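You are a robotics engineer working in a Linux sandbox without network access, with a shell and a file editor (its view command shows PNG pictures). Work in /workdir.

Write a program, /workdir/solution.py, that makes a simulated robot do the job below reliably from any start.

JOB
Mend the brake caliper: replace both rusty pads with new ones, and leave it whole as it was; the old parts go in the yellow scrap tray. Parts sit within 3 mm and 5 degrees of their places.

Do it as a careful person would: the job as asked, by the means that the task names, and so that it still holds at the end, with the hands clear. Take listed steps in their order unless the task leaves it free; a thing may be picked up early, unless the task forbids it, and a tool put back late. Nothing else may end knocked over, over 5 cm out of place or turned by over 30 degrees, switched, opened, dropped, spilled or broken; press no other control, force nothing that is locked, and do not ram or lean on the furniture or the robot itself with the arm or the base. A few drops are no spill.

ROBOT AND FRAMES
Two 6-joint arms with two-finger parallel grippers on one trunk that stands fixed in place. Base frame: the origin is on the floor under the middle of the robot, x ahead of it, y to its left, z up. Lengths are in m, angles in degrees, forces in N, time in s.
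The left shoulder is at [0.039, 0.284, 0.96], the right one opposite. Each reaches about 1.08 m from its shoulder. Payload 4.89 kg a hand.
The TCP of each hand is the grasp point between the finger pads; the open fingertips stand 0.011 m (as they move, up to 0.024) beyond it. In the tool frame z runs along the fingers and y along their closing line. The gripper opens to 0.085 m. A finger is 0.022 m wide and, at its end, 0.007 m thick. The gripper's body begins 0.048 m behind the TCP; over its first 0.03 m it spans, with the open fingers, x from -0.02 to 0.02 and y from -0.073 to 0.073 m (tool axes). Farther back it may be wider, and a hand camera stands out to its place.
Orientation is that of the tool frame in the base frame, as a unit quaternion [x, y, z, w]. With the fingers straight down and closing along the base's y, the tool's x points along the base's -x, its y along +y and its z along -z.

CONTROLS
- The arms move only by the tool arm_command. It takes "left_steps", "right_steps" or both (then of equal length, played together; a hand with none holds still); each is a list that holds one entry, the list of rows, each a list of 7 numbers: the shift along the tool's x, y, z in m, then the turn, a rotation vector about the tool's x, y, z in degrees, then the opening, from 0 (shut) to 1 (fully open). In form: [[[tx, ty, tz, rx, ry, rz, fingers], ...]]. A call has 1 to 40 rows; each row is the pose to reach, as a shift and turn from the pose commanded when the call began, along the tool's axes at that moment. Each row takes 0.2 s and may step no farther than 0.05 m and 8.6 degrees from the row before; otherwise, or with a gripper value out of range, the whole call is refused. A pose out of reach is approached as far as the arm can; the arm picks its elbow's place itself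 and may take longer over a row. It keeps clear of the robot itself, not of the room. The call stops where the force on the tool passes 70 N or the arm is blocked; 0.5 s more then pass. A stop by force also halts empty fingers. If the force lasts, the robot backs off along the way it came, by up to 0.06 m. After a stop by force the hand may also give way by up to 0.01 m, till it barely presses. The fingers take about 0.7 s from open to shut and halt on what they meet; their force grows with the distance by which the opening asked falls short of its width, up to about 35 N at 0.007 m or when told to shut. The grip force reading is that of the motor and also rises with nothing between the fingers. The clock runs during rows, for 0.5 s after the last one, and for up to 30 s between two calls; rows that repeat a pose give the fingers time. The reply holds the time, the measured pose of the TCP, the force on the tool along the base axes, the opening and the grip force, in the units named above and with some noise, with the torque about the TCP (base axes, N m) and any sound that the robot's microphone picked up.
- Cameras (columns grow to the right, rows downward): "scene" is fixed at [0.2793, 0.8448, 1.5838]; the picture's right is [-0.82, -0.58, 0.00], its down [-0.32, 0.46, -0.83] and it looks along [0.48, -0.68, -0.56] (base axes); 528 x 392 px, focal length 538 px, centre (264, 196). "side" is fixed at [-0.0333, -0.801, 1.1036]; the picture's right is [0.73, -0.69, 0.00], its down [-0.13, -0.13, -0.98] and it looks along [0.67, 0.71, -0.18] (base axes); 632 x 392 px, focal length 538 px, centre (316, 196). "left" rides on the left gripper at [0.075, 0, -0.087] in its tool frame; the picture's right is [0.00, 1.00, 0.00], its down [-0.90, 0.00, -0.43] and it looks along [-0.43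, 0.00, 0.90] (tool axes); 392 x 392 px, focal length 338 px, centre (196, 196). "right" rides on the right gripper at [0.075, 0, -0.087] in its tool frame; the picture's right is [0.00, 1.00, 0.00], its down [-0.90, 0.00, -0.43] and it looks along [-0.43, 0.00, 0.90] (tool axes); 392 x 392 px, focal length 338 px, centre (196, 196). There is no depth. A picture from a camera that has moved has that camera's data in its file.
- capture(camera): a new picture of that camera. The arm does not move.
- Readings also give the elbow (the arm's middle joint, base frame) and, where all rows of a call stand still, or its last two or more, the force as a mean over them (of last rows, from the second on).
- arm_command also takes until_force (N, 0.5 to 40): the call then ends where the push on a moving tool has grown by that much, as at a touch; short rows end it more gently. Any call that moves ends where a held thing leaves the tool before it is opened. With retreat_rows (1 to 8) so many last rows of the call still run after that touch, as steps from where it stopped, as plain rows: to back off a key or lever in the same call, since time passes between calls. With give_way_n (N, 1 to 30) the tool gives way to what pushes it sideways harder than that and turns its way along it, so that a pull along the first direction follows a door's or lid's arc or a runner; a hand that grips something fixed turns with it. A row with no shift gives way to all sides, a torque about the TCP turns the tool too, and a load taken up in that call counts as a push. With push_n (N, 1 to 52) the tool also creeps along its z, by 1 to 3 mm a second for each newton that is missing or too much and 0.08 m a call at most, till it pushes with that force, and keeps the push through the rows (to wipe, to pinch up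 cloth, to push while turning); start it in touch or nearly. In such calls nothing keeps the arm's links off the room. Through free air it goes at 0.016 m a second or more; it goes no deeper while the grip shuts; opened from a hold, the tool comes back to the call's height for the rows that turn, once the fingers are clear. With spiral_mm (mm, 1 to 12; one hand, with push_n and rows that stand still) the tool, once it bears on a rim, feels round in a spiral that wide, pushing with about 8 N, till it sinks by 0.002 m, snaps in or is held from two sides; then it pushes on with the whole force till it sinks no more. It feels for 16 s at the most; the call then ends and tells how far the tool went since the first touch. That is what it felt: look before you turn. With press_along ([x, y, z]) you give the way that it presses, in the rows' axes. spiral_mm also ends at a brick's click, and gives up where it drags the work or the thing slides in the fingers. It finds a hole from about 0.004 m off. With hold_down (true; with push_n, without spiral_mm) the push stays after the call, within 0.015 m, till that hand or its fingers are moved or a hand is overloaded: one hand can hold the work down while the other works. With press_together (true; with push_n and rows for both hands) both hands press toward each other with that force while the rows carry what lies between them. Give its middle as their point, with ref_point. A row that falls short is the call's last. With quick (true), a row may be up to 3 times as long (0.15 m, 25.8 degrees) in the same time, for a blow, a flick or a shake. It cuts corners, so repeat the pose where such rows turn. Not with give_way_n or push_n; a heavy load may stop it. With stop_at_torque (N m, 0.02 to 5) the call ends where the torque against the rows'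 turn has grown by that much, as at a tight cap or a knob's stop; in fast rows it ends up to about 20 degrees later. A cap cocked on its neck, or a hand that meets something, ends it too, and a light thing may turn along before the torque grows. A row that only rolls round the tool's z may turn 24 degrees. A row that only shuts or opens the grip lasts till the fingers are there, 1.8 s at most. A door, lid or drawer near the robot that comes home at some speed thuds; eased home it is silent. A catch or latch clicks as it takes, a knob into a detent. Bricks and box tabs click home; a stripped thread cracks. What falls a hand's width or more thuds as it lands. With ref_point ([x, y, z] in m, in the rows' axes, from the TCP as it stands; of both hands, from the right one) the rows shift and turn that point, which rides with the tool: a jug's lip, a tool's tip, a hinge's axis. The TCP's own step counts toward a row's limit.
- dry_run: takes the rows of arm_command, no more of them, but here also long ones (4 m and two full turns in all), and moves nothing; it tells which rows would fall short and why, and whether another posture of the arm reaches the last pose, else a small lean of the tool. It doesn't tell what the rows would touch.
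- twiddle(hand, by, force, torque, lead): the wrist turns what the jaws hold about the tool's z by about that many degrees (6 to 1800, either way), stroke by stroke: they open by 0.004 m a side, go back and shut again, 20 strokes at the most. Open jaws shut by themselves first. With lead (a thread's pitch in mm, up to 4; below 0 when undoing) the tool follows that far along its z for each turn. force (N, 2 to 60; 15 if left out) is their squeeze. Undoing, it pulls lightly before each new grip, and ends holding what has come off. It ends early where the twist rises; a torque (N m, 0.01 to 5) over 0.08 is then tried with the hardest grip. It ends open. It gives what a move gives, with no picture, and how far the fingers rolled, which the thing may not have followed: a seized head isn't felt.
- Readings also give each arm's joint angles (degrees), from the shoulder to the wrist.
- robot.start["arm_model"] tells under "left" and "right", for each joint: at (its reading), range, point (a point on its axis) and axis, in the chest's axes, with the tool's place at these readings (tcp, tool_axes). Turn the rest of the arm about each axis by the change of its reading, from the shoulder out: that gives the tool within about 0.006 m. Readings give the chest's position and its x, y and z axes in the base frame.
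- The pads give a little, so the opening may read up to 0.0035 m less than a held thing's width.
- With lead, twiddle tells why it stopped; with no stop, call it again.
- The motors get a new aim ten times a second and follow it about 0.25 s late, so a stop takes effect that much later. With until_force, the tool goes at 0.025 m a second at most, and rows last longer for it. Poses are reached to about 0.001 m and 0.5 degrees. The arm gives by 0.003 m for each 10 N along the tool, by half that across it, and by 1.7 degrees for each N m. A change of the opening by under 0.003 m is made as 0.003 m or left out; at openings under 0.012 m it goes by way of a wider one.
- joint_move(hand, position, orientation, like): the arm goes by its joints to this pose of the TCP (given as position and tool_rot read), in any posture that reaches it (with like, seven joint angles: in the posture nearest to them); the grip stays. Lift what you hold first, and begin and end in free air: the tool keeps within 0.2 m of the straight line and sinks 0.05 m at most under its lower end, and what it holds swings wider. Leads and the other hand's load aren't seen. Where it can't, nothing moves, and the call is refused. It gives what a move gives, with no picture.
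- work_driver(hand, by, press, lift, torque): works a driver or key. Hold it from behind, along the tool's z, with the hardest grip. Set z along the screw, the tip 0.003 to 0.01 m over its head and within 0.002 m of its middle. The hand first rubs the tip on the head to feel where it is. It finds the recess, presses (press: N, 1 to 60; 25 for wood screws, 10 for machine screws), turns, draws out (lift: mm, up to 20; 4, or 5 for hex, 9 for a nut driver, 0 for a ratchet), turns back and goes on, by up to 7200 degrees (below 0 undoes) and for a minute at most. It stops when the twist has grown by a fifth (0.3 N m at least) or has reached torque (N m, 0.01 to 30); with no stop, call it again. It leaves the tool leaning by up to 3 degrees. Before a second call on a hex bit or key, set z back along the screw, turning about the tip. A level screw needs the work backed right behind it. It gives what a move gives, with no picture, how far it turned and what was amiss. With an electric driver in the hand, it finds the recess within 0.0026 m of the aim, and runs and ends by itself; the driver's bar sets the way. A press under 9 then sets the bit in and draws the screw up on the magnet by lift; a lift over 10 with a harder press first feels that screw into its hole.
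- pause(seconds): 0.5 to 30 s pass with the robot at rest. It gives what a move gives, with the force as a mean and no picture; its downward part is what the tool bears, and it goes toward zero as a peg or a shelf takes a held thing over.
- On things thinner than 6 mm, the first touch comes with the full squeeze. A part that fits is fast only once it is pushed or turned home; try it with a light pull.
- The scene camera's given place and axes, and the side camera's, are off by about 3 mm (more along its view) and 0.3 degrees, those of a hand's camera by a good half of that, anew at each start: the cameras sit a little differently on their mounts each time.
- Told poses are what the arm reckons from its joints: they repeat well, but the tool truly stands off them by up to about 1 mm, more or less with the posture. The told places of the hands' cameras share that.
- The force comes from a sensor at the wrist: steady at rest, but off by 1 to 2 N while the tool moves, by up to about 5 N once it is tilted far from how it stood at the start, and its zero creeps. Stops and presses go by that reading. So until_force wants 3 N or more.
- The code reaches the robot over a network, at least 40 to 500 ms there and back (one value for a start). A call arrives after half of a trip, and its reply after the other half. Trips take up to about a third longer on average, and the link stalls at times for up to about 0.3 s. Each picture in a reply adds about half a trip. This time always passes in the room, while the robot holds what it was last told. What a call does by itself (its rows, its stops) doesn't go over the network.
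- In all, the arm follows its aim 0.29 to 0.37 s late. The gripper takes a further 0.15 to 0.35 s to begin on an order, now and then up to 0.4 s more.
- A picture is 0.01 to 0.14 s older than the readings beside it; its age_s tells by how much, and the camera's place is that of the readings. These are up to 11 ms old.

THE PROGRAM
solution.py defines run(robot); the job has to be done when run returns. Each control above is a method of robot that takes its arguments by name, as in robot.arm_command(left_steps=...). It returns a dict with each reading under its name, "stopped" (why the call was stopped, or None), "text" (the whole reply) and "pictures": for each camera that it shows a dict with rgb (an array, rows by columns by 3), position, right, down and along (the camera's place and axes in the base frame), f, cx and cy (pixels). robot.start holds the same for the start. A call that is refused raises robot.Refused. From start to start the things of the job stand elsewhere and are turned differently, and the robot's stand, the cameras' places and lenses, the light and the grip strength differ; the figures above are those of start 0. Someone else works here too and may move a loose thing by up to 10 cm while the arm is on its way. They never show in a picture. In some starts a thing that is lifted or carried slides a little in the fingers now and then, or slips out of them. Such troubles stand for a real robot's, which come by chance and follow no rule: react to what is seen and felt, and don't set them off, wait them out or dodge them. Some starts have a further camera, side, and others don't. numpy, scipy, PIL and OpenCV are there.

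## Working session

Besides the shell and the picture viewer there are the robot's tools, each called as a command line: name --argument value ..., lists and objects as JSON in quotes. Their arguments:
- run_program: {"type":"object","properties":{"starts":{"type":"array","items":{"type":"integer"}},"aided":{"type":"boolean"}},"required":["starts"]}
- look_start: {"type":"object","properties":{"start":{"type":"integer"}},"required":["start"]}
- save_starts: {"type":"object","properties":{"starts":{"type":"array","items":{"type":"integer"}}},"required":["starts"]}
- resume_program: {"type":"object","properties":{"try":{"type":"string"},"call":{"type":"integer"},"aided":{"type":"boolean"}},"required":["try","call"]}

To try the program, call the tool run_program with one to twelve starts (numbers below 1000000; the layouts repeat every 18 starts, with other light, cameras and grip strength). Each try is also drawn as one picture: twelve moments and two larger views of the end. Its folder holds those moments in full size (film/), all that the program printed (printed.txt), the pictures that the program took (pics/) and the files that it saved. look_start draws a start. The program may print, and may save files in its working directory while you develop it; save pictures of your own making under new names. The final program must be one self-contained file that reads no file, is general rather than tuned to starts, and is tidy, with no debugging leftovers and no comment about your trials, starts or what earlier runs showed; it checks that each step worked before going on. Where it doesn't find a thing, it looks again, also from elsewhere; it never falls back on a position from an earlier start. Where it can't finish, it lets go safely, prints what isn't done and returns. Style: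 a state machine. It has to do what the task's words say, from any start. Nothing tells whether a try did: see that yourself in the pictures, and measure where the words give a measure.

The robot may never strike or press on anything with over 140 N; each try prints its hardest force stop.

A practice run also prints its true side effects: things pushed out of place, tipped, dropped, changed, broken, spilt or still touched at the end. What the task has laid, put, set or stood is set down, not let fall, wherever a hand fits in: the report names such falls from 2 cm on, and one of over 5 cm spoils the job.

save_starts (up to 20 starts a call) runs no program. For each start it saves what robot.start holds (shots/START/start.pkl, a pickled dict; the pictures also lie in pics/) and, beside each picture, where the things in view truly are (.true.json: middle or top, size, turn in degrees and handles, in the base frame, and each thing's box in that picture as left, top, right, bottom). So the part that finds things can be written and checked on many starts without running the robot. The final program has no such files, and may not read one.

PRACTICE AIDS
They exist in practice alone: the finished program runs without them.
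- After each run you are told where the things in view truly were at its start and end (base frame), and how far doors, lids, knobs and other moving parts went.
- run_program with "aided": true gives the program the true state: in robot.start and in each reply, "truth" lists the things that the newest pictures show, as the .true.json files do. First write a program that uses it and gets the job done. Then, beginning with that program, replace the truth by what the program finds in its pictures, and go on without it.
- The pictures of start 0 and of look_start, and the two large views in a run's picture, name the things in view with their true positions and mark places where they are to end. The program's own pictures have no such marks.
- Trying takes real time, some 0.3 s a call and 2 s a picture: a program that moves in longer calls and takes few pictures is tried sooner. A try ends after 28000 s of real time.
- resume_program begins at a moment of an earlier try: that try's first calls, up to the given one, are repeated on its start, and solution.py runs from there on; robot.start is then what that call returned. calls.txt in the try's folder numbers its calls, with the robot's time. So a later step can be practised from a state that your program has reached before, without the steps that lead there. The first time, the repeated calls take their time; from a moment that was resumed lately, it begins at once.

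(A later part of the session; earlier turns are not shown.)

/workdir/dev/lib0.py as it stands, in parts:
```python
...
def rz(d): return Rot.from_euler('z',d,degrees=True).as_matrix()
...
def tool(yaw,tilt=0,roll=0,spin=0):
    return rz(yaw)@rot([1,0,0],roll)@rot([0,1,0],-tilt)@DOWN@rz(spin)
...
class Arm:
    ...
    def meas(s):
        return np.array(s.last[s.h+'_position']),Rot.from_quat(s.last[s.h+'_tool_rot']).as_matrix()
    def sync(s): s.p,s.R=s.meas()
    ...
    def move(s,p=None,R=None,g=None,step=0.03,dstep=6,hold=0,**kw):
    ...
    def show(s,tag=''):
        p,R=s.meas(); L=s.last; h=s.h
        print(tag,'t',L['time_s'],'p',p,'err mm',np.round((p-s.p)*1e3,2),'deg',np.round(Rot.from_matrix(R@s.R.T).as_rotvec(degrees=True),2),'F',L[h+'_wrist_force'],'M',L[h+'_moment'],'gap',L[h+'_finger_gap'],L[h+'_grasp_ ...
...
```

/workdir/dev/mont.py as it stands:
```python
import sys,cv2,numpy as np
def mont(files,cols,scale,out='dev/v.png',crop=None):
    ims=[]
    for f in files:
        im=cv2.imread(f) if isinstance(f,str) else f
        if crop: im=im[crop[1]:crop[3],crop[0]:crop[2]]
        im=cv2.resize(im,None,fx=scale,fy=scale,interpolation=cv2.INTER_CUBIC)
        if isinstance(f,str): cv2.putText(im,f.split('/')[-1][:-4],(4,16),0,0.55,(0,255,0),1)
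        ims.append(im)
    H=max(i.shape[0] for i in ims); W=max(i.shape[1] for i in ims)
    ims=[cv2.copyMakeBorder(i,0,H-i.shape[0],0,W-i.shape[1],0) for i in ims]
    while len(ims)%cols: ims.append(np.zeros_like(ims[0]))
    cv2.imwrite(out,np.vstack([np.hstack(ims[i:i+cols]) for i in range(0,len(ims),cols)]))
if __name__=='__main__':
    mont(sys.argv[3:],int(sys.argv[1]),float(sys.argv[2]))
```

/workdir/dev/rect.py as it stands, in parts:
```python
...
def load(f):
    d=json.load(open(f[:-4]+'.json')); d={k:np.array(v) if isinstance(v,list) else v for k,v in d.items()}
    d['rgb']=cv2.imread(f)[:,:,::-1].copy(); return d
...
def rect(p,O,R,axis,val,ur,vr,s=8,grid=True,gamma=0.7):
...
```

View /workdir/dev/v1.png

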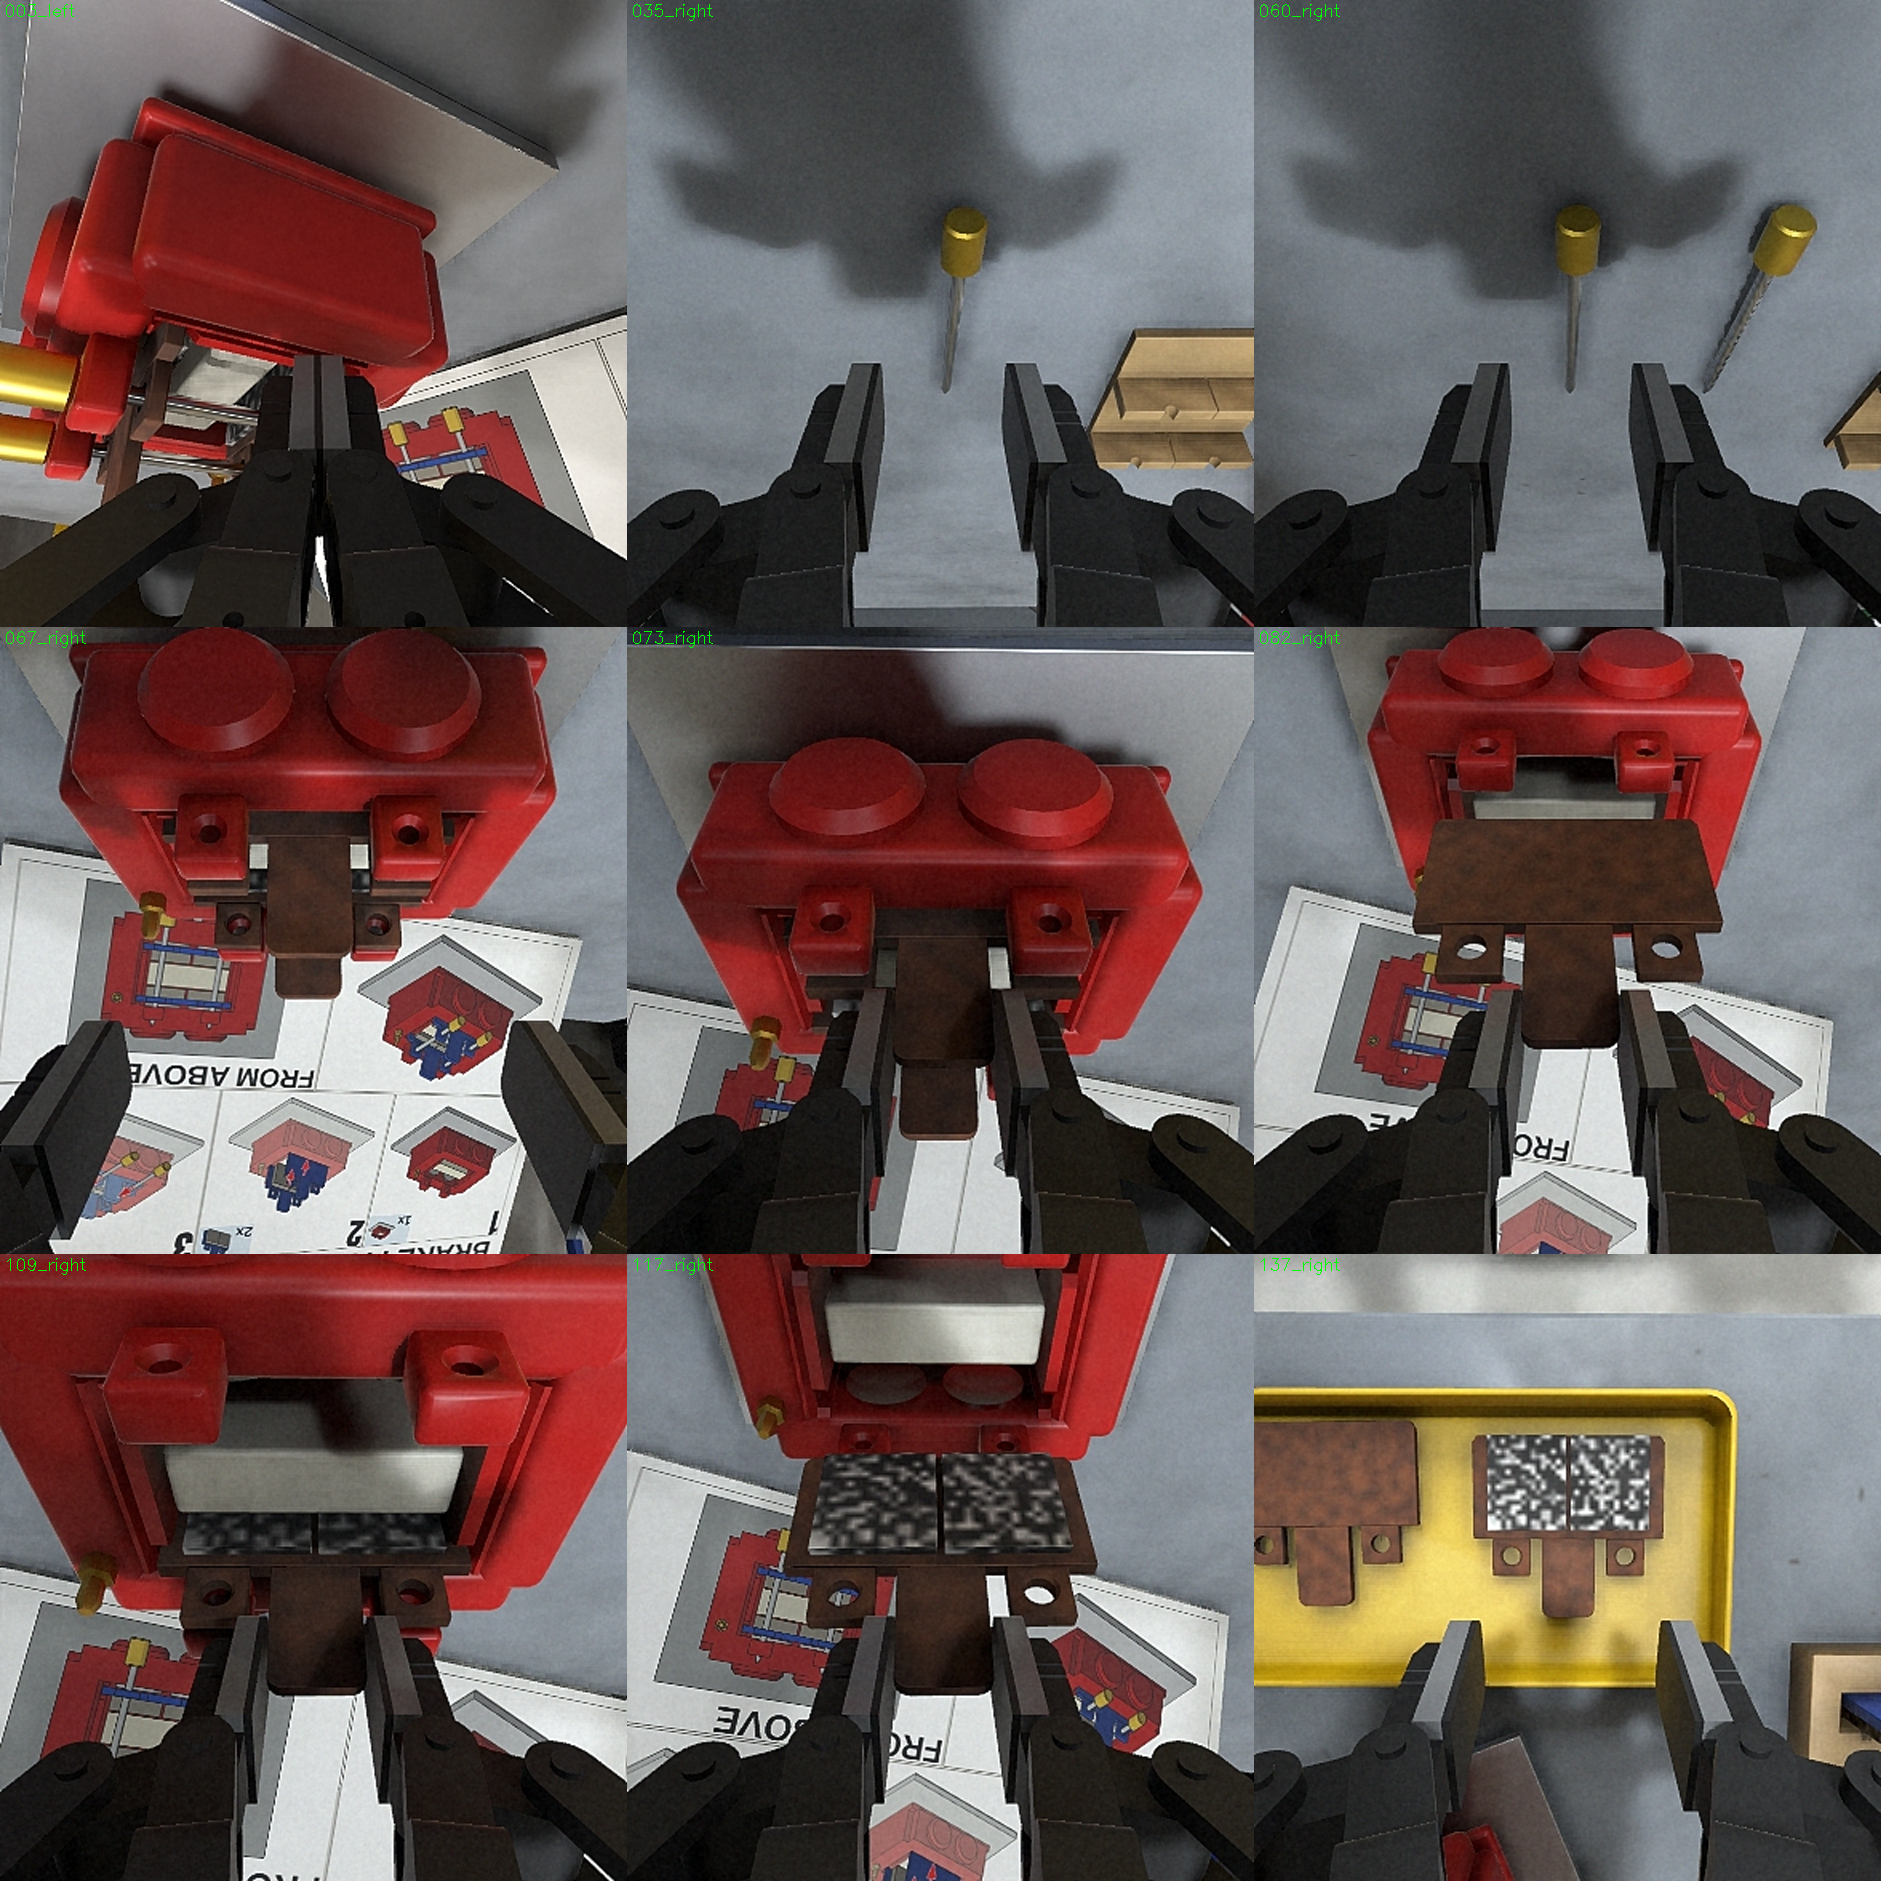

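View /workdir/dev/v.png

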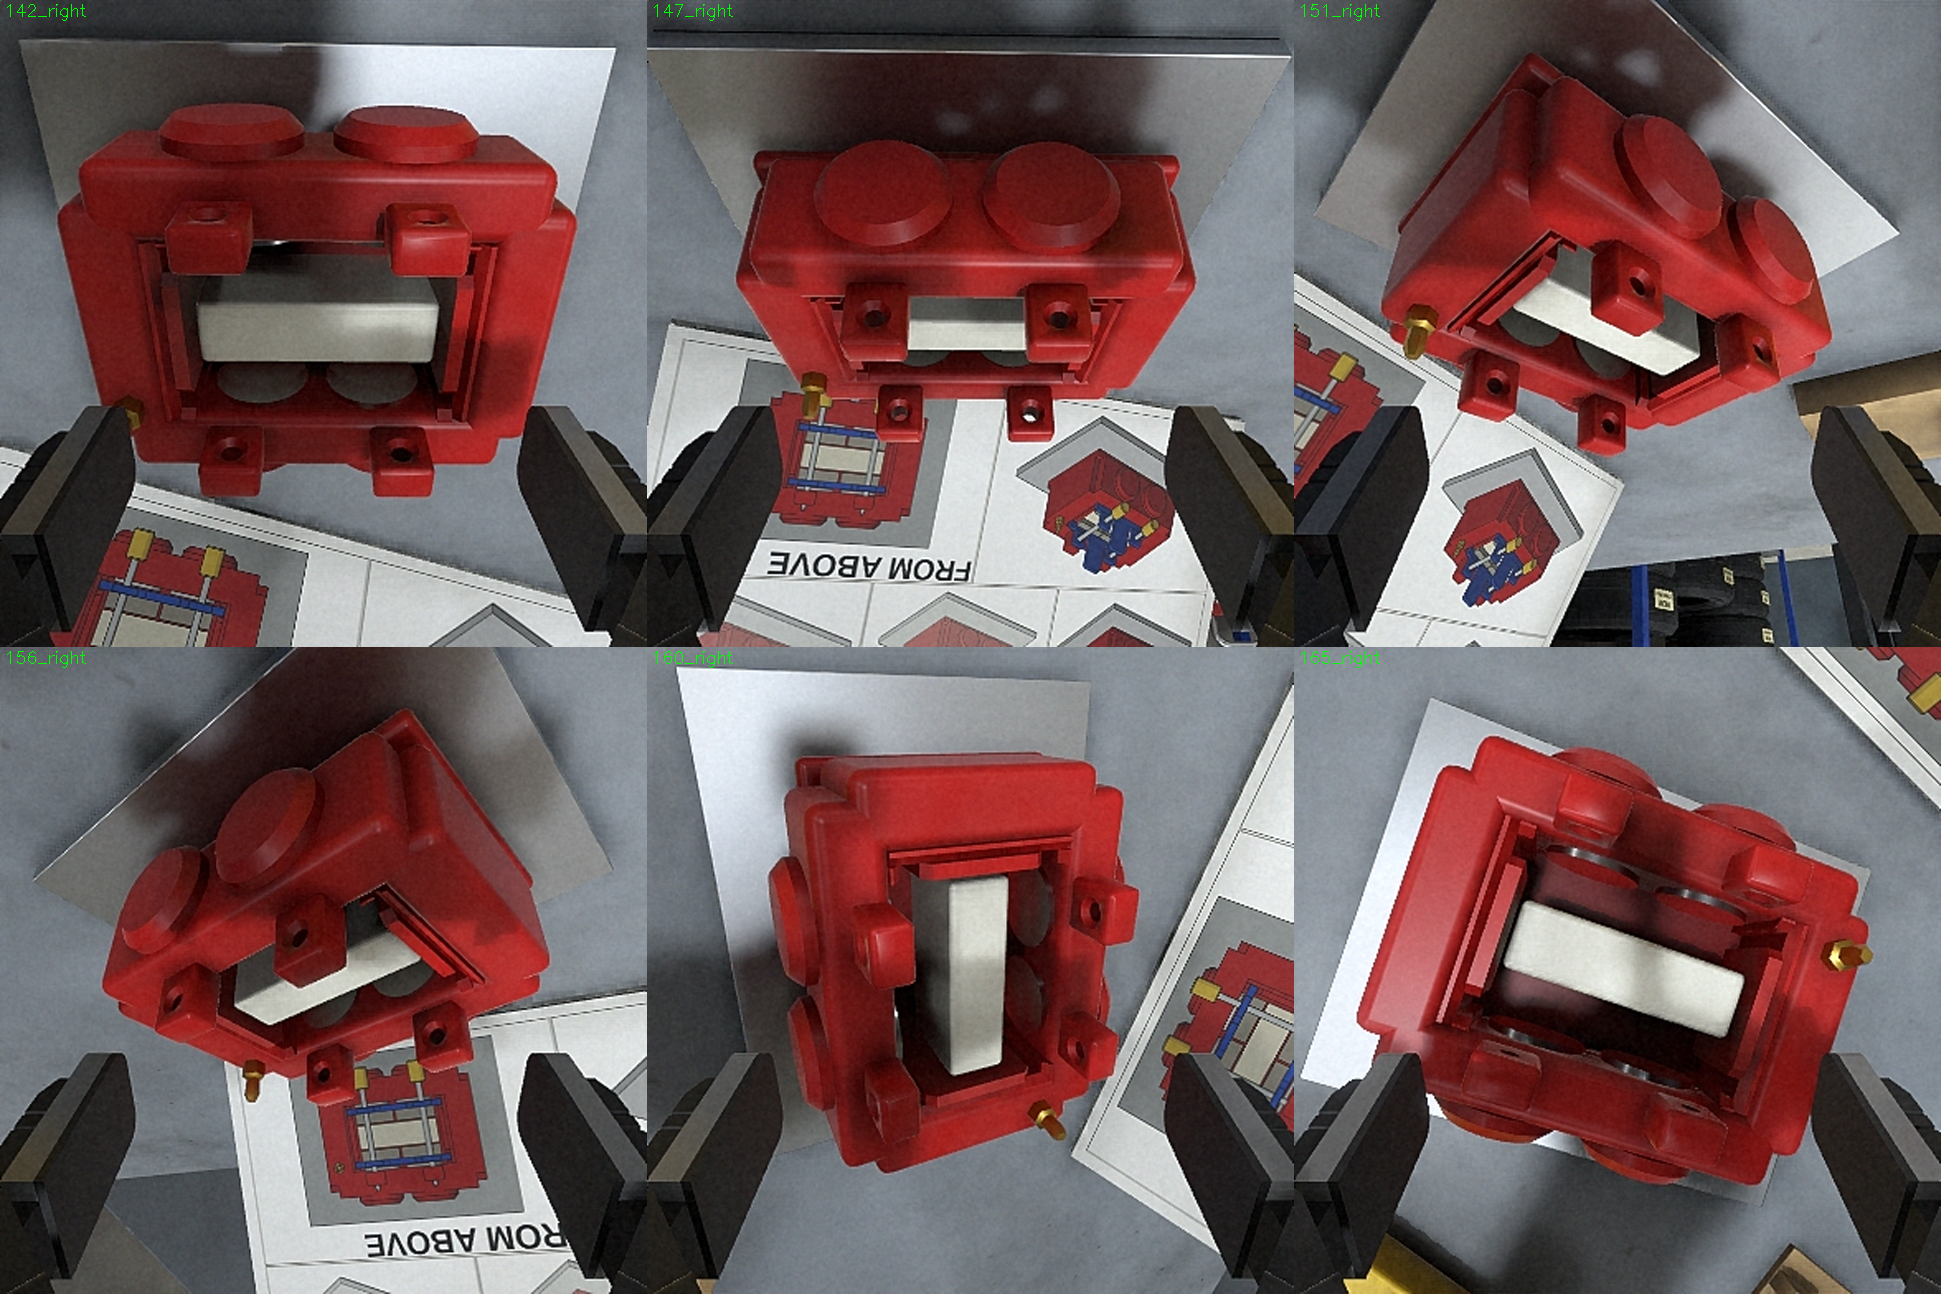

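```bash
cd /workdir; tail -3 runs/004_start0/calls.txt; cat > dev/e4.py <<'E'
def run(robot):
    st=robot.start
    if 'right_position' not in st: st=robot.pause(seconds=0.5); robot.start=st
    print(st.keys())
    A=Arm(robot,'right'); Lf=Arm(robot,'left')
    O=np.array([0.8992,-0.0572,0.74]); yaw=22; Rc=rz(yaw)
    W=lambda x,y,z: O+Rc@np.array([x,y,z])*1e-3
    def cap(c='right'): 
        o=robot.capture(camera=c); print([ (t['name'][:5],t['centre'],t['yaw'],t['tilt']) for t in o['truth'] if 'new' in t['name'] or 'red' in t['name']]); return o
    A.move(A.p+[0,0,0.05]); A.move([0.6,-0.3,1.0],tool(0))
    t=35
    for X,xr in((23.5,0.847),(-23.5,0.773)):
        R=tool(0,t); tip=np.array([xr+0.002,0.19,0.746+0.0705]); p=tip-0.024*R[:,2]
        Lf.move(p+[0,0,0.10],R,g=0.45); Lf.move(p+[0,0,0.04],hold=2); cap('left'); Lf.move(p,step=0.01,hold=2); Lf.show('at'); Lf.move(g=0); Lf.move(hold=2); Lf.show('grip'); cap('left')
        Lf.move(p+[0,0,0.03],step=0.005,hold=2); Lf.show('lift'); Lf.move(p+[0,0,0.11],hold=2); cap('left')
        R=tool(yaw,t)
        P=lambda dx,dy,dz: W(X+2+dx,dy,96.5+dz)-0.024*R[:,2]
        Lf.move(P(0,0,85),R,hold=2); cap('left')
        Lf.move(P(0,0,68),hold=2); cap('left')
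        for dx,dy in [(0,0),(-2,0),(2,0),(-3.5,0),(3.5,0),(0,-2),(0,2),(0,-3.5),(0,3.5),(0,0)]:
            Lf.move(P(dx,dy,68),hold=1); 
            if (dx,dy)==(0,0): Lf.move(P(dx,dy,48),step=0.005,hold=2); cap('left')
            Lf.move(P(dx,dy,-4),step=0.004,until_force=8); print(dx,dy,np.round(Rc.T@(Lf.meas()[0]-P(0,0,0))*1e3,1),Lf.last['left_wrist_force'],Lf.last['stopped'] and 'stop'); 
            if (dx,dy)==(0,0): cap('left')
            q=Lf.p.copy(); last=q
            Lf.move([q[0],q[1],P(0,0,68)[2]],step=0.006)
        cap('left')
        Lf.move(P(0,0,-4),step=0.004,until_force=8); Lf.move(g=0.45); Lf.move(Lf.p+[0,0,0.04],hold=2); cap('left'); Lf.move(Lf.p+[0,0,0.06])
    Rh=tool(-40,33,0,0); ph=W(12,54,67+6)-0.0243*Rh[:,2]
    Lf.move(ph+[0,0,0.08],Rh,g=0); Lf.move(ph+[0,0,0.003],hold=2); Lf.show('above')
    o=Lf.move(hold=10,push_n=30,hold_down=True,press_along=[float(v) for v in Rh.T@[0,0,-1]]); Lf.show('press'); print(o['text'])
    A.move([0.6,-0.3,0.8]); A.move([0.6,-0.4,0.8]); A.move([0.66,-0.5,0.8]); o=A.move([0.66,-0.5,0.72],step=0.003,until_force=4); print(o['text'])
    for k in range(3): print(robot.pause(seconds=20)['left_wrist_force'])
    A.move(A.p+[0,0,0.05]); print(A.last['text'])
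    cap('scene')
    Lf.last=A.last; Lf.sync(); Lf.move(Lf.p+[0,0,0.03],hold=2); Lf.show('up')
E
cat dev/lib0.py dev/e4.py > solution.py
```

```text
138 185.4 s capture
139 185.5 s capture
140 185.7 s capture
```

resume_program --try "004_start0" --call 164 --aided true

```text
refused: call: 1 to 140 in that try
```

resume_program --try "004_start0" --call 137 --aided true

```text
start 0: the program ran to its end; ended at 495 s after 127 calls; force stops 0; side effects: none; picture: runs/005_start0/film.png
truly, at the start (base frame, m): red caliper middle [0.899, -0.057, 0.784], turned -68.0 degrees; new blue pad middle [0.842, 0.19, 0.787], turned -90.0 degrees; new blue pad middle [0.778, 0.19, 0.787], turned 90.0 degrees; pad pin middle [0.883, -0.036, 0.82], turned -68.0 degrees; pad pin middle [0.902, -0.084, 0.82], turned -68.0 degrees; rusty pad middle [0.92, -0.049, 0.807], turned -68.0 degrees; rusty pad middle [0.878, -0.066, 0.807], turned 112.0 degrees; scrap top [0.703, -0.03, 0.744], turned -90.0 degrees; yellow scrap tray middle [0.703, -0.03, 0.754], turned -90.0 degrees
truly, at the end (base frame, m): red caliper middle [0.899, -0.057, 0.784], turned -68.0 degrees; new blue pad middle [0.842, 0.19, 0.787], turned -89.0 degrees; new blue pad middle [0.882, -0.064, 0.807], turned 112.0 degrees; pad pin middle [0.749, -0.419, 0.745], turned -90.0 degrees; pad pin middle [0.749, -0.354, 0.745], turned -87.0 degrees; rusty pad middle [0.698, 0.026, 0.748], turned -90.0 degrees; rusty pad middle [0.692, -0.084, 0.748], turned 91.0 degrees; scrap top [0.703, -0.03, 0.744], turned -90.0 degrees; yellow scrap tray middle [0.703, -0.03, 0.754], turned -90.0 degrees; brake pad leaflet middle [1.144, 0.035, 0.873], turned -90.0 degrees
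right_grasp_force: 0.0
right_joint angles: [-1.8, 9.6, 0.0, 100.9, 110.4, 89.8, -2.0]
right_elbow: [0.131, -0.4152, 1.379]
left joints allow a turn about the tool's z of: [150.0, -190.0]
chest position: [-0.0009, 0.0002, 0.9599]
chest axes: [[1.0, 0.0, 0.0011], [0.0, 1.0, 0.0], [-0.0011, 0.0, 1.0]]
time_s: 430.1
left_position: [0.8798, 0.0058, 0.8351]
left_tool_rot: [0.329, 0.898, -0.1, 0.274]
left_wrist_force: [-5.8, 2.6, 31.3]
left_still pressing with: 30
left_moment: [-0.21, -0.03, -0.05]
left_finger_gap: 0.0
left_grasp_force: 25.1
left_joint angles: [14.7, 57.4, 0.0, 64.2, 152.8, 76.2, -21.6]
left_elbow: [0.404, 0.3219, 1.1891]
right_position: [0.6606, -0.5009, 0.7514]
right_tool_rot: [-0.002, 1.0, 0.001, 0.0]
right_wrist_force: [0.7, 0.8, 1.3]
right_moment: [-0.15, 0.03, 0.03]
right_finger_gap: 0.0852
right_grasp_force: 0.3
right_joint angles: [-20.4, 36.3, 0.0, 105.9, 142.1, 90.0, -20.7]
right_elbow: [0.2979, -0.501, 1.3021]
right joints allow a turn about the tool's z of: [190.0, -150.0]
chest position: [-0.0009, 0.0003, 0.9599]
chest axes: [[1.0, 0.0, 0.0011], [0.0, 1.0, -0.0001], [-0.0011, 0.0001, 1.0]]
stopped in row 18 (right hand): the force on the tool changed by as much as was asked; the commanded pose now lies on the row's line, as far along as the tool got
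[-5.5, 2.3, 31.0]
[-5.1, 2.5, 30.6]
[-5.2, 2.6, 30.6]
time_s: 493.1
left_position: [0.8799, 0.0058, 0.8351]
left_tool_rot: [0.329, 0.898, -0.1, 0.274]
left_wrist_force: [-5.2, 2.4, 30.7]
left_still pressing with: 30
left_moment: [-0.28, 0.03, -0.06]
left_finger_gap: 0.0
left_grasp_force: 28.0
left_joint angles: [14.7, 57.4, 0.0, 64.2, 152.8, 76.1, -21.7]
left_elbow: [0.4042, 0.3219, 1.1889]
right_position: [0.6608, -0.501, 0.8012]
right_tool_rot: [-0.002, 1.0, 0.002, 0.0]
right_wrist_force: [0.6, 0.1, -1.3]
right_moment: [-0.01, 0.09, 0.0]
right_finger_gap: 0.0852
right_grasp_force: 0.1
right_joint angles: [-20.5, 31.1, 0.0, 104.7, 135.7, 89.9, -20.7]
right_elbow: [0.2681, -0.4899, 1.324]
right joints allow a turn about the tool's z of: [190.0, -150.0]
chest position: [-0.0009, 0.0002, 0.9599]
chest axes: [[1.0, 0.0, 0.001], [0.0, 1.0, 0.0], [-0.001, 0.0, 1.0]]
[('red c', [0.899, -0.057, 0.784], -68.0, 0), ('new b', [0.842, 0.19, 0.787], -89.0, 0), ('new b', [0.882, -0.064, 0.807], 112.0, 0)]
up t 494.8 p [0.8802 0.0057 0.8452] err mm [  0.3  -0.1 -19.9] deg [0.65 0.92 0.21] F [0.2, 0.4, -1.8] M [-0.15, -0.08, -0.05] gap 0.0 28.5 q [14.9, 56.6, 0.0, 63.4, 150.1, 76.6, -21.6] stop None []
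```

```bash
cd /workdir; grep -v "^left_\|^right_\|^chest\|^time_s" runs/005_start0/printed.txt | sed 's/ q \[.*stop/ stop/; s/ deg \[[^]]*\]//' | cut -c1-220; ls runs/005_start0/pics/*.png | xargs -n1 basename | tr '\n' ' '; P=runs/005_start0/pics; python3 dev/mont.py 4 1.2 $(ls $P/*left.png | tail -n 13 | head -12)
```

```text
dict_keys(['stopped', 'text', 'time_s', 'left_position', 'left_tool_rot', 'left_wrist_force', 'left_mean force', 'left_moment', 'left_finger_gap', 'left_grasp_force', 'left_joint angles', 'left_elbow', 'right_position', 
[('red c', [0.899, -0.057, 0.784], -68.0, 0), ('new b', [0.842, 0.19, 0.787], -90.0, 0), ('new b', [0.778, 0.19, 0.787], 90.0, 0)]
at t 198.3 p [0.8364 0.191  0.8373] err mm [1.17 1.   1.14] F [0.4, 0.6, 0.1] M [-0.08, 0.06, -0.04] gap 0.038 0.1 stop None []
grip t 201.2 p [0.8364 0.1908 0.8374] err mm [1.17 0.8  1.24] F [0.5, -0.5, 0.5] M [-0.06, 0.08, -0.02] gap 0.024 35.5 stop None []
[('red c', [0.899, -0.057, 0.784], -68.0, 0), ('new b', [0.842, 0.191, 0.787], -90.0, 0), ('new b', [0.778, 0.19, 0.787], 90.0, 0)]
lift t 202.9 p [0.8362 0.1911 0.8595] err mm [0. 0. 0.] F [0.6, 0.9, -0.3] M [-0.12, 0.06, -0.08] gap 0.0 28.0 stopped in row 6 (left hand): the held thing left the tool; the commanded pose is now the measured one []
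[('red c', [0.899, -0.057, 0.784], -68.0, 0), ('new b', [0.842, 0.19, 0.787], -89.0, 0), ('new b', [0.778, 0.19, 0.787], 90.0, 0)]
[('red c', [0.899, -0.057, 0.784], -68.0, 0), ('new b', [0.842, 0.19, 0.787], -89.0, 0), ('new b', [0.778, 0.19, 0.787], 90.0, 0)]
[('red c', [0.899, -0.057, 0.784], -68.0, 0), ('new b', [0.842, 0.19, 0.787], -89.0, 0), ('new b', [0.778, 0.19, 0.787], 90.0, 0)]
[('red c', [0.899, -0.057, 0.784], -68.0, 0), ('new b', [0.842, 0.19, 0.787], -89.0, 0), ('new b', [0.778, 0.19, 0.787], 90.0, 0)]
0 0 [-0.1 -0.4 -3.8] [0.9, 1.3, 0.9] None
[('red c', [0.899, -0.057, 0.784], -68.0, 0), ('new b', [0.842, 0.19, 0.787], -89.0, 0), ('new b', [0.778, 0.19, 0.787], 90.0, 0)]
-2 0 [-1.8  0.1 -4.1] [0.4, 1.3, 0.7] None
2 0 [ 2.2 -0.  -4.5] [0.5, 1.7, 0.6] None
-3.5 0 [-3.6  0.1 -4. ] [0.8, 1.6, 0.7] None
3.5 0 [ 3.6 -0.5 -4.3] [0.6, 0.6, 1.2] None
0 -2 [ 0.1 -2.1 -4.6] [0.8, 1.0, 0.9] None
0 2 [ 0.1  1.6 -4.4] [1.1, 0.4, 0.7] None
0 -3.5 [-0.2 -3.7 -4.7] [1.0, 1.3, 1.0] None
0 3.5 [-0.1  3.7 -4.5] [0.5, 0.5, 0.8] None
[('red c', [0.899, -0.057, 0.784], -68.0, 0), ('new b', [0.842, 0.19, 0.787], -89.0, 0), ('new b', [0.778, 0.19, 0.787], 90.0, 0)]
0 0 [-0.1  0.  -4.6] [0.9, 1.3, 1.0] None
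[('red c', [0.899, -0.057, 0.784], -68.0, 0), ('new b', [0.842, 0.19, 0.787], -89.0, 0), ('new b', [0.778, 0.19, 0.787], 90.0, 0)]
[('red c', [0.899, -0.057, 0.784], -68.0, 0), ('new b', [0.842, 0.19, 0.787], -89.0, 0), ('new b', [0.778, 0.19, 0.787], 90.0, 0)]
[('red c', [0.899, -0.057, 0.784], -68.0, 0), ('new b', [0.842, 0.19, 0.787], -89.0, 0), ('new b', [0.778, 0.19, 0.787], 90.0, 0)]
[('red c', [0.899, -0.057, 0.784], -68.0, 0), ('new b', [0.842, 0.19, 0.787], -89.0, 0), ('new b', [0.778, 0.19, 0.787], 90.0, 0)]
at t 312.8 p [0.7612 0.1897 0.8362] err mm [-0.03 -0.3   0.04] F [0.7, 1.3, -0.2] M [-0.13, 0.05, -0.11] gap 0.038 0.0 stop None []
grip t 315.4 p [0.7612 0.1898 0.8363] err mm [-0.03 -0.2   0.14] F [0.2, 1.6, -0.2] M [-0.13, 0.01, -0.07] gap 0.024 35.1 stop None []
[('red c', [0.899, -0.057, 0.784], -68.0, 0), ('new b', [0.842, 0.19, 0.787], -89.0, 0), ('new b', [0.778, 0.19, 0.787], 90.0, 0)]
lift t 318.0 p [0.7616 0.1899 0.8656] err mm [ 0.37 -0.1  -0.56] F [0.8, 0.4, -2.6] M [-0.04, 0.12, -0.07] gap 0.024 35.3 stop None []
[('red c', [0.899, -0.057, 0.784], -68.0, 0), ('new b', [0.842, 0.19, 0.787], -89.0, 0), ('new b', [0.778, 0.19, 0.896], 90.0, 0)]
[('red c', [0.899, -0.057, 0.784], -68.0, 0), ('new b', [0.842, 0.19, 0.787], -89.0, 0), ('new b', [0.882, -0.064, 0.891], 112.0, 0)]
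[('red c', [0.899, -0.057, 0.784], -68.0, 0), ('new b', [0.842, 0.19, 0.787], -89.0, 0), ('new b', [0.882, -0.064, 0.874], 112.0, 0)]
[('red c', [0.899, -0.057, 0.784], -68.0, 0), ('new b', [0.842, 0.19, 0.787], -89.0, 0), ('new b', [0.882, -0.065, 0.854], 112.0, 0)]
0 0 [ 0.1 -0.   0.5] [0.1, 2.4, 5.8] None
[('red c', [0.899, -0.057, 0.784], -68.0, 0), ('new b', [0.842, 0.19, 0.787], -89.0, 0), ('new b', [0.882, -0.064, 0.807], 112.0, 0)]
-2 0 [-1.7 -0.1  7.1] [1.1, 1.6, 0.5] stop
2 0 [ 1.8 -0.2  7.5] [0.8, 0.9, -0.6] stop
-3.5 0 [-3.2  0.7 49. ] [1.1, 1.5, 0.9] stop
3.5 0 [ 2.  -0.2  7.3] [0.8, 0.6, -1.7] stop
0 -2 [ 1.7 -1.4  8. ] [0.8, 2.1, -0.7] stop
0 2 [-0.2  0.6  7. ] [1.4, 1.7, 1.5] stop
0 -3.5 [ 0.4 -1.7 44.3] [0.7, 1.9, -1.5] stop
0 3.5 [-1.   1.2  7.5] [2.6, -1.5, -1.2] stop
[('red c', [0.899, -0.057, 0.784], -68.0, 0), ('new b', [0.842, 0.19, 0.787], -89.0, 0), ('new b', [0.882, -0.063, 0.848], 112.0, 0)]
0 0 [0.2 0.6 7.5] [0.8, 0.7, 1.0] stop
[('red c', [0.899, -0.057, 0.784], -68.0, 0), ('new b', [0.842, 0.19, 0.787], -89.0, 0), ('new b', [0.881, -0.064, 0.807], 112.0, 0)]
[('red c', [0.899, -0.057, 0.784], -68.0, 0), ('new b', [0.842, 0.19, 0.787], -89.0, 0), ('new b', [0.882, -0.064, 0.868], 112.0, 0)]
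[('red c', [0.899, -0.057, 0.784], -68.0, 0), ('new b', [0.842, 0.19, 0.787], -89.0, 0), ('new b', [0.882, -0.064, 0.807], 112.0, 0)]
above t 416.2 p [0.8799 0.006  0.836 ] err mm [-0.06  0.13 -0.38] F [-0.2, 0.0, -1.2] M [-0.06, -0.1, 0.04] gap 0.0 28.2 stop None []
press t 419.1 p [0.8798 0.0058 0.8351] err mm [-0.16 -0.07 -1.28] F [-6.1, 2.5, 31.2] M [-0.2, -0.03, 0.05] gap 0.0 25.0 stop None []
left joints allow a turn about the tool's z of: [150.0, -190.0]
right joints allow a turn about the tool's z of: [190.0, -150.0]
stopped in row 18 (right hand): the force on the tool changed by as much as was asked; the commanded pose now lies on the row's line, as far along as the tool got
[-5.5, 2.3, 31.0]
[-5.1, 2.5, 30.6]
[-5.2, 2.6, 30.6]
right joints allow a turn about the tool's z of: [190.0, -150.0]
[('red c', [0.899, -0.057, 0.784], -68.0, 0), ('new b', [0.842, 0.19, 0.787], -89.0, 0), ('new b', [0.882, -0.064, 0.807], 112.0, 0)]
up t 494.8 p [0.8802 0.0057 0.8452] err mm [  0.3  -0.1 -19.9] F [0.2, 0.4, -1.8] M [-0.15, -0.08, -0.05] gap 0.0 28.5 stop None []
171_left.png 175_left.png 178_left.png 181_left.png 183_left.png 186_left.png 188_left.png 222_left.png 224_left.png 226_left.png 230_left.png 235_left.png 239_left.png 242_left.png 245_left.png 247_left.png 250_left.png 252_left.png 283_left.png 285_left.png 288_left.png 292_left.png 308_scene.png 
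```

View /workdir/dev/v.png

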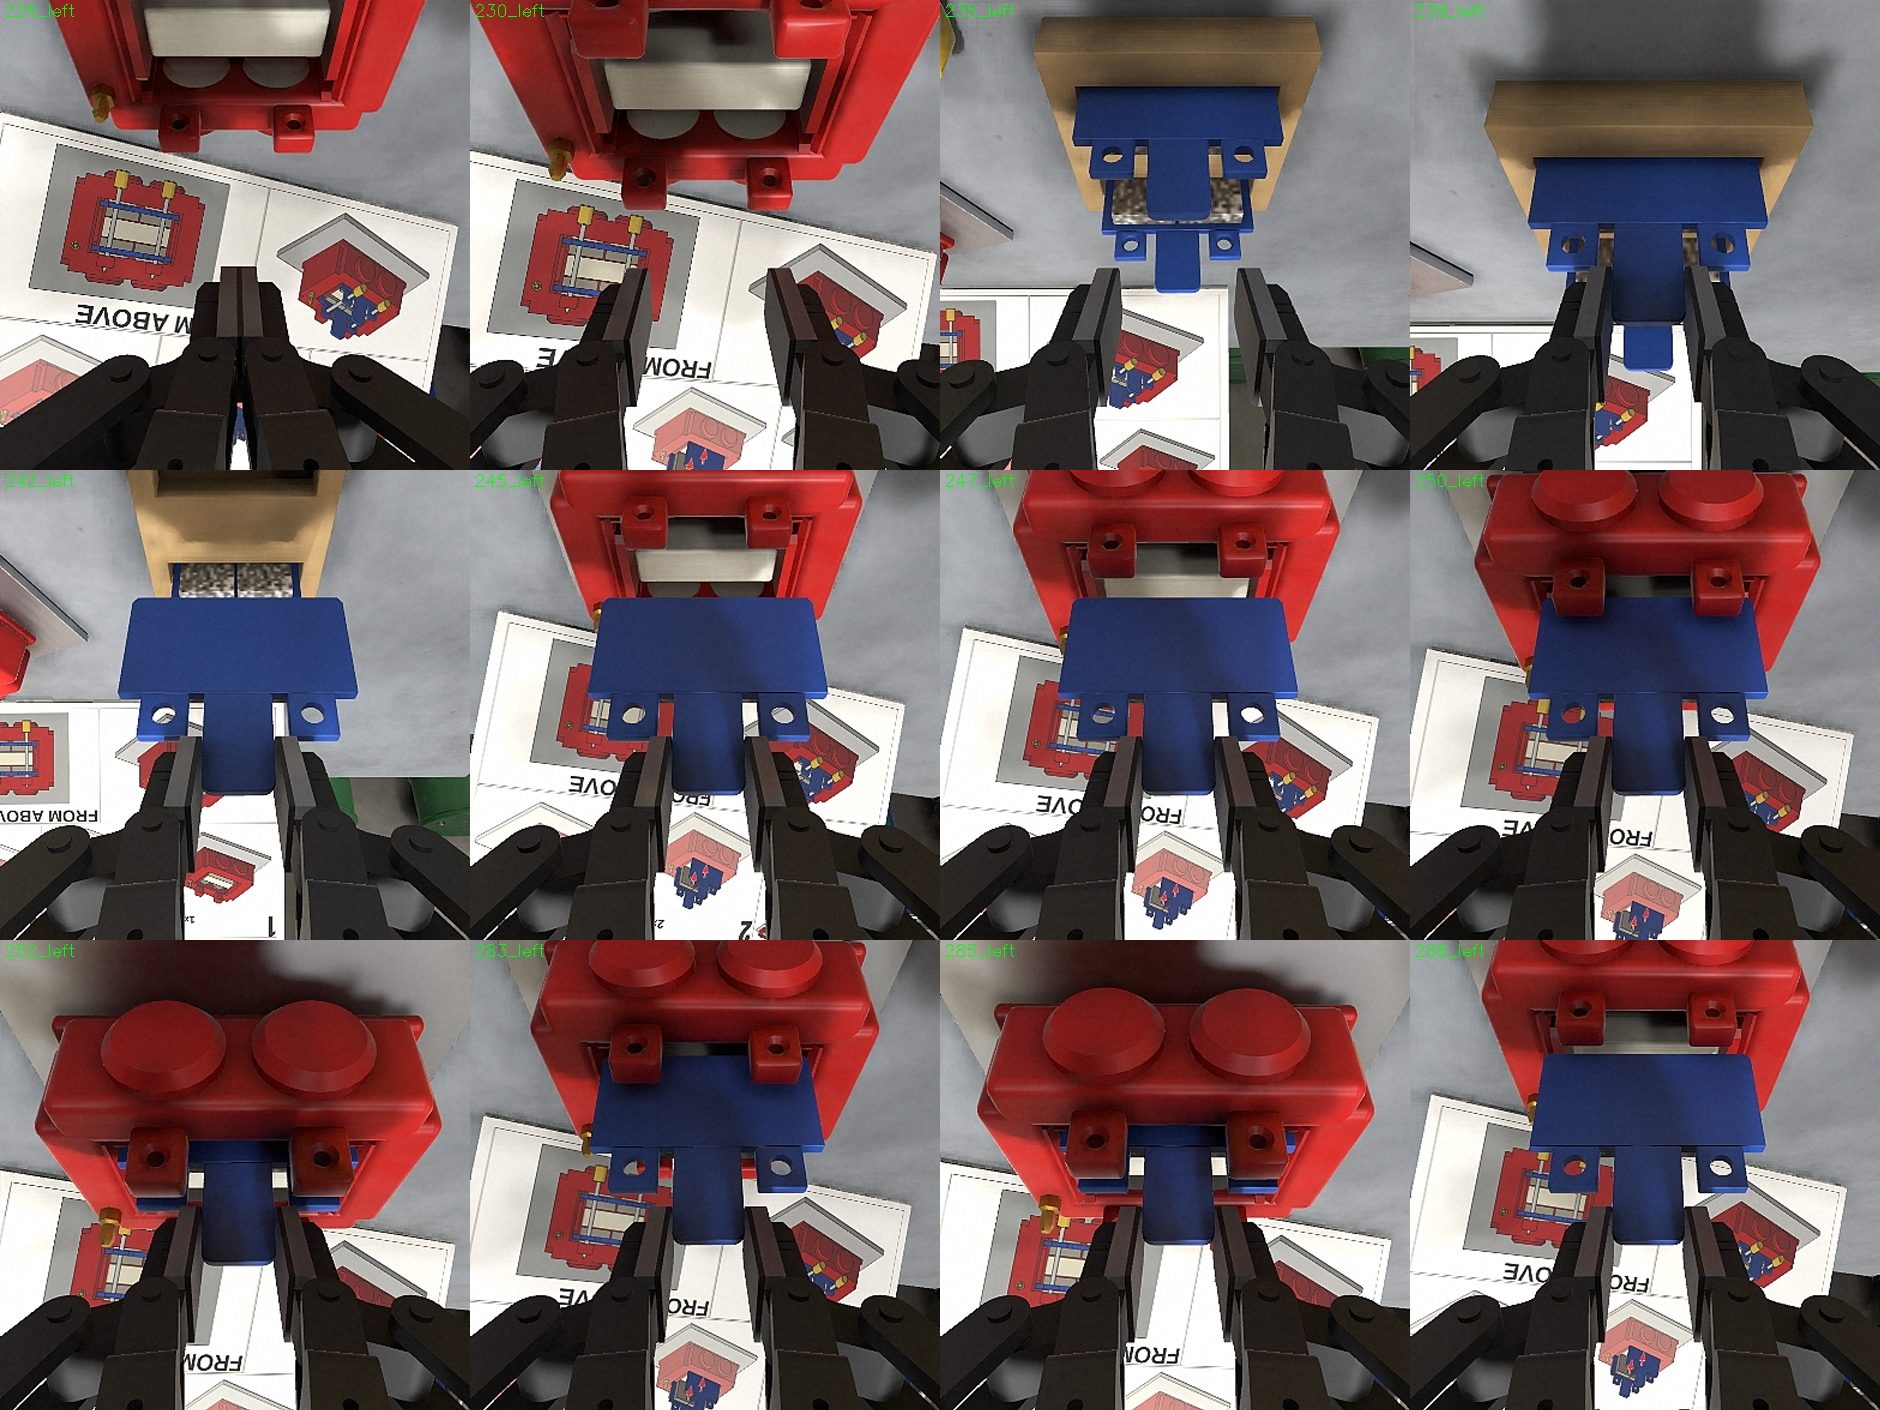

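```bash
cd /workdir; cat > dev/t.py <<'E'
exec(open('dev/rect.py').read())
ims=[np.array(pickle.load(open(f'shots/{i}/start.pkl','rb'))['pictures'][h]['rgb']).astype(float) for i in range(18) for h in('left','right')]
m=np.mean(ims,0)[:,:,::-1]
g=lambda a:(255*(np.clip(a,0,255)/255)**0.6).astype(np.uint8)
a=[g(m)[220:392,0:120]]+[g(ims[k][:,:,::-1])[220:392,0:120] for k in (2,9,23)]
b=[cv2.imread('runs/004_start0/pics/142_right.png')[220:330,90:210],cv2.imread('runs/003_start0/pics/051_right.png')[225:392,136:256],cv2.imread('runs/005_start0/pics/247_left.png')[90:240,90:210],cv2.imread('runs/003_start0/pics/054_right.png')[225:392,136:256]]
mont(a+b,4,4)
E
python3 dev/t.py; P=runs/004_start0/pics; cp dev/v.png dev/v1.png; python3 dev/mont.py 2 1.5 $P/019_side.png $P/044_side.png $P/167_side.png shots/5/pics/000_side.png
```

```text
(no output)
```

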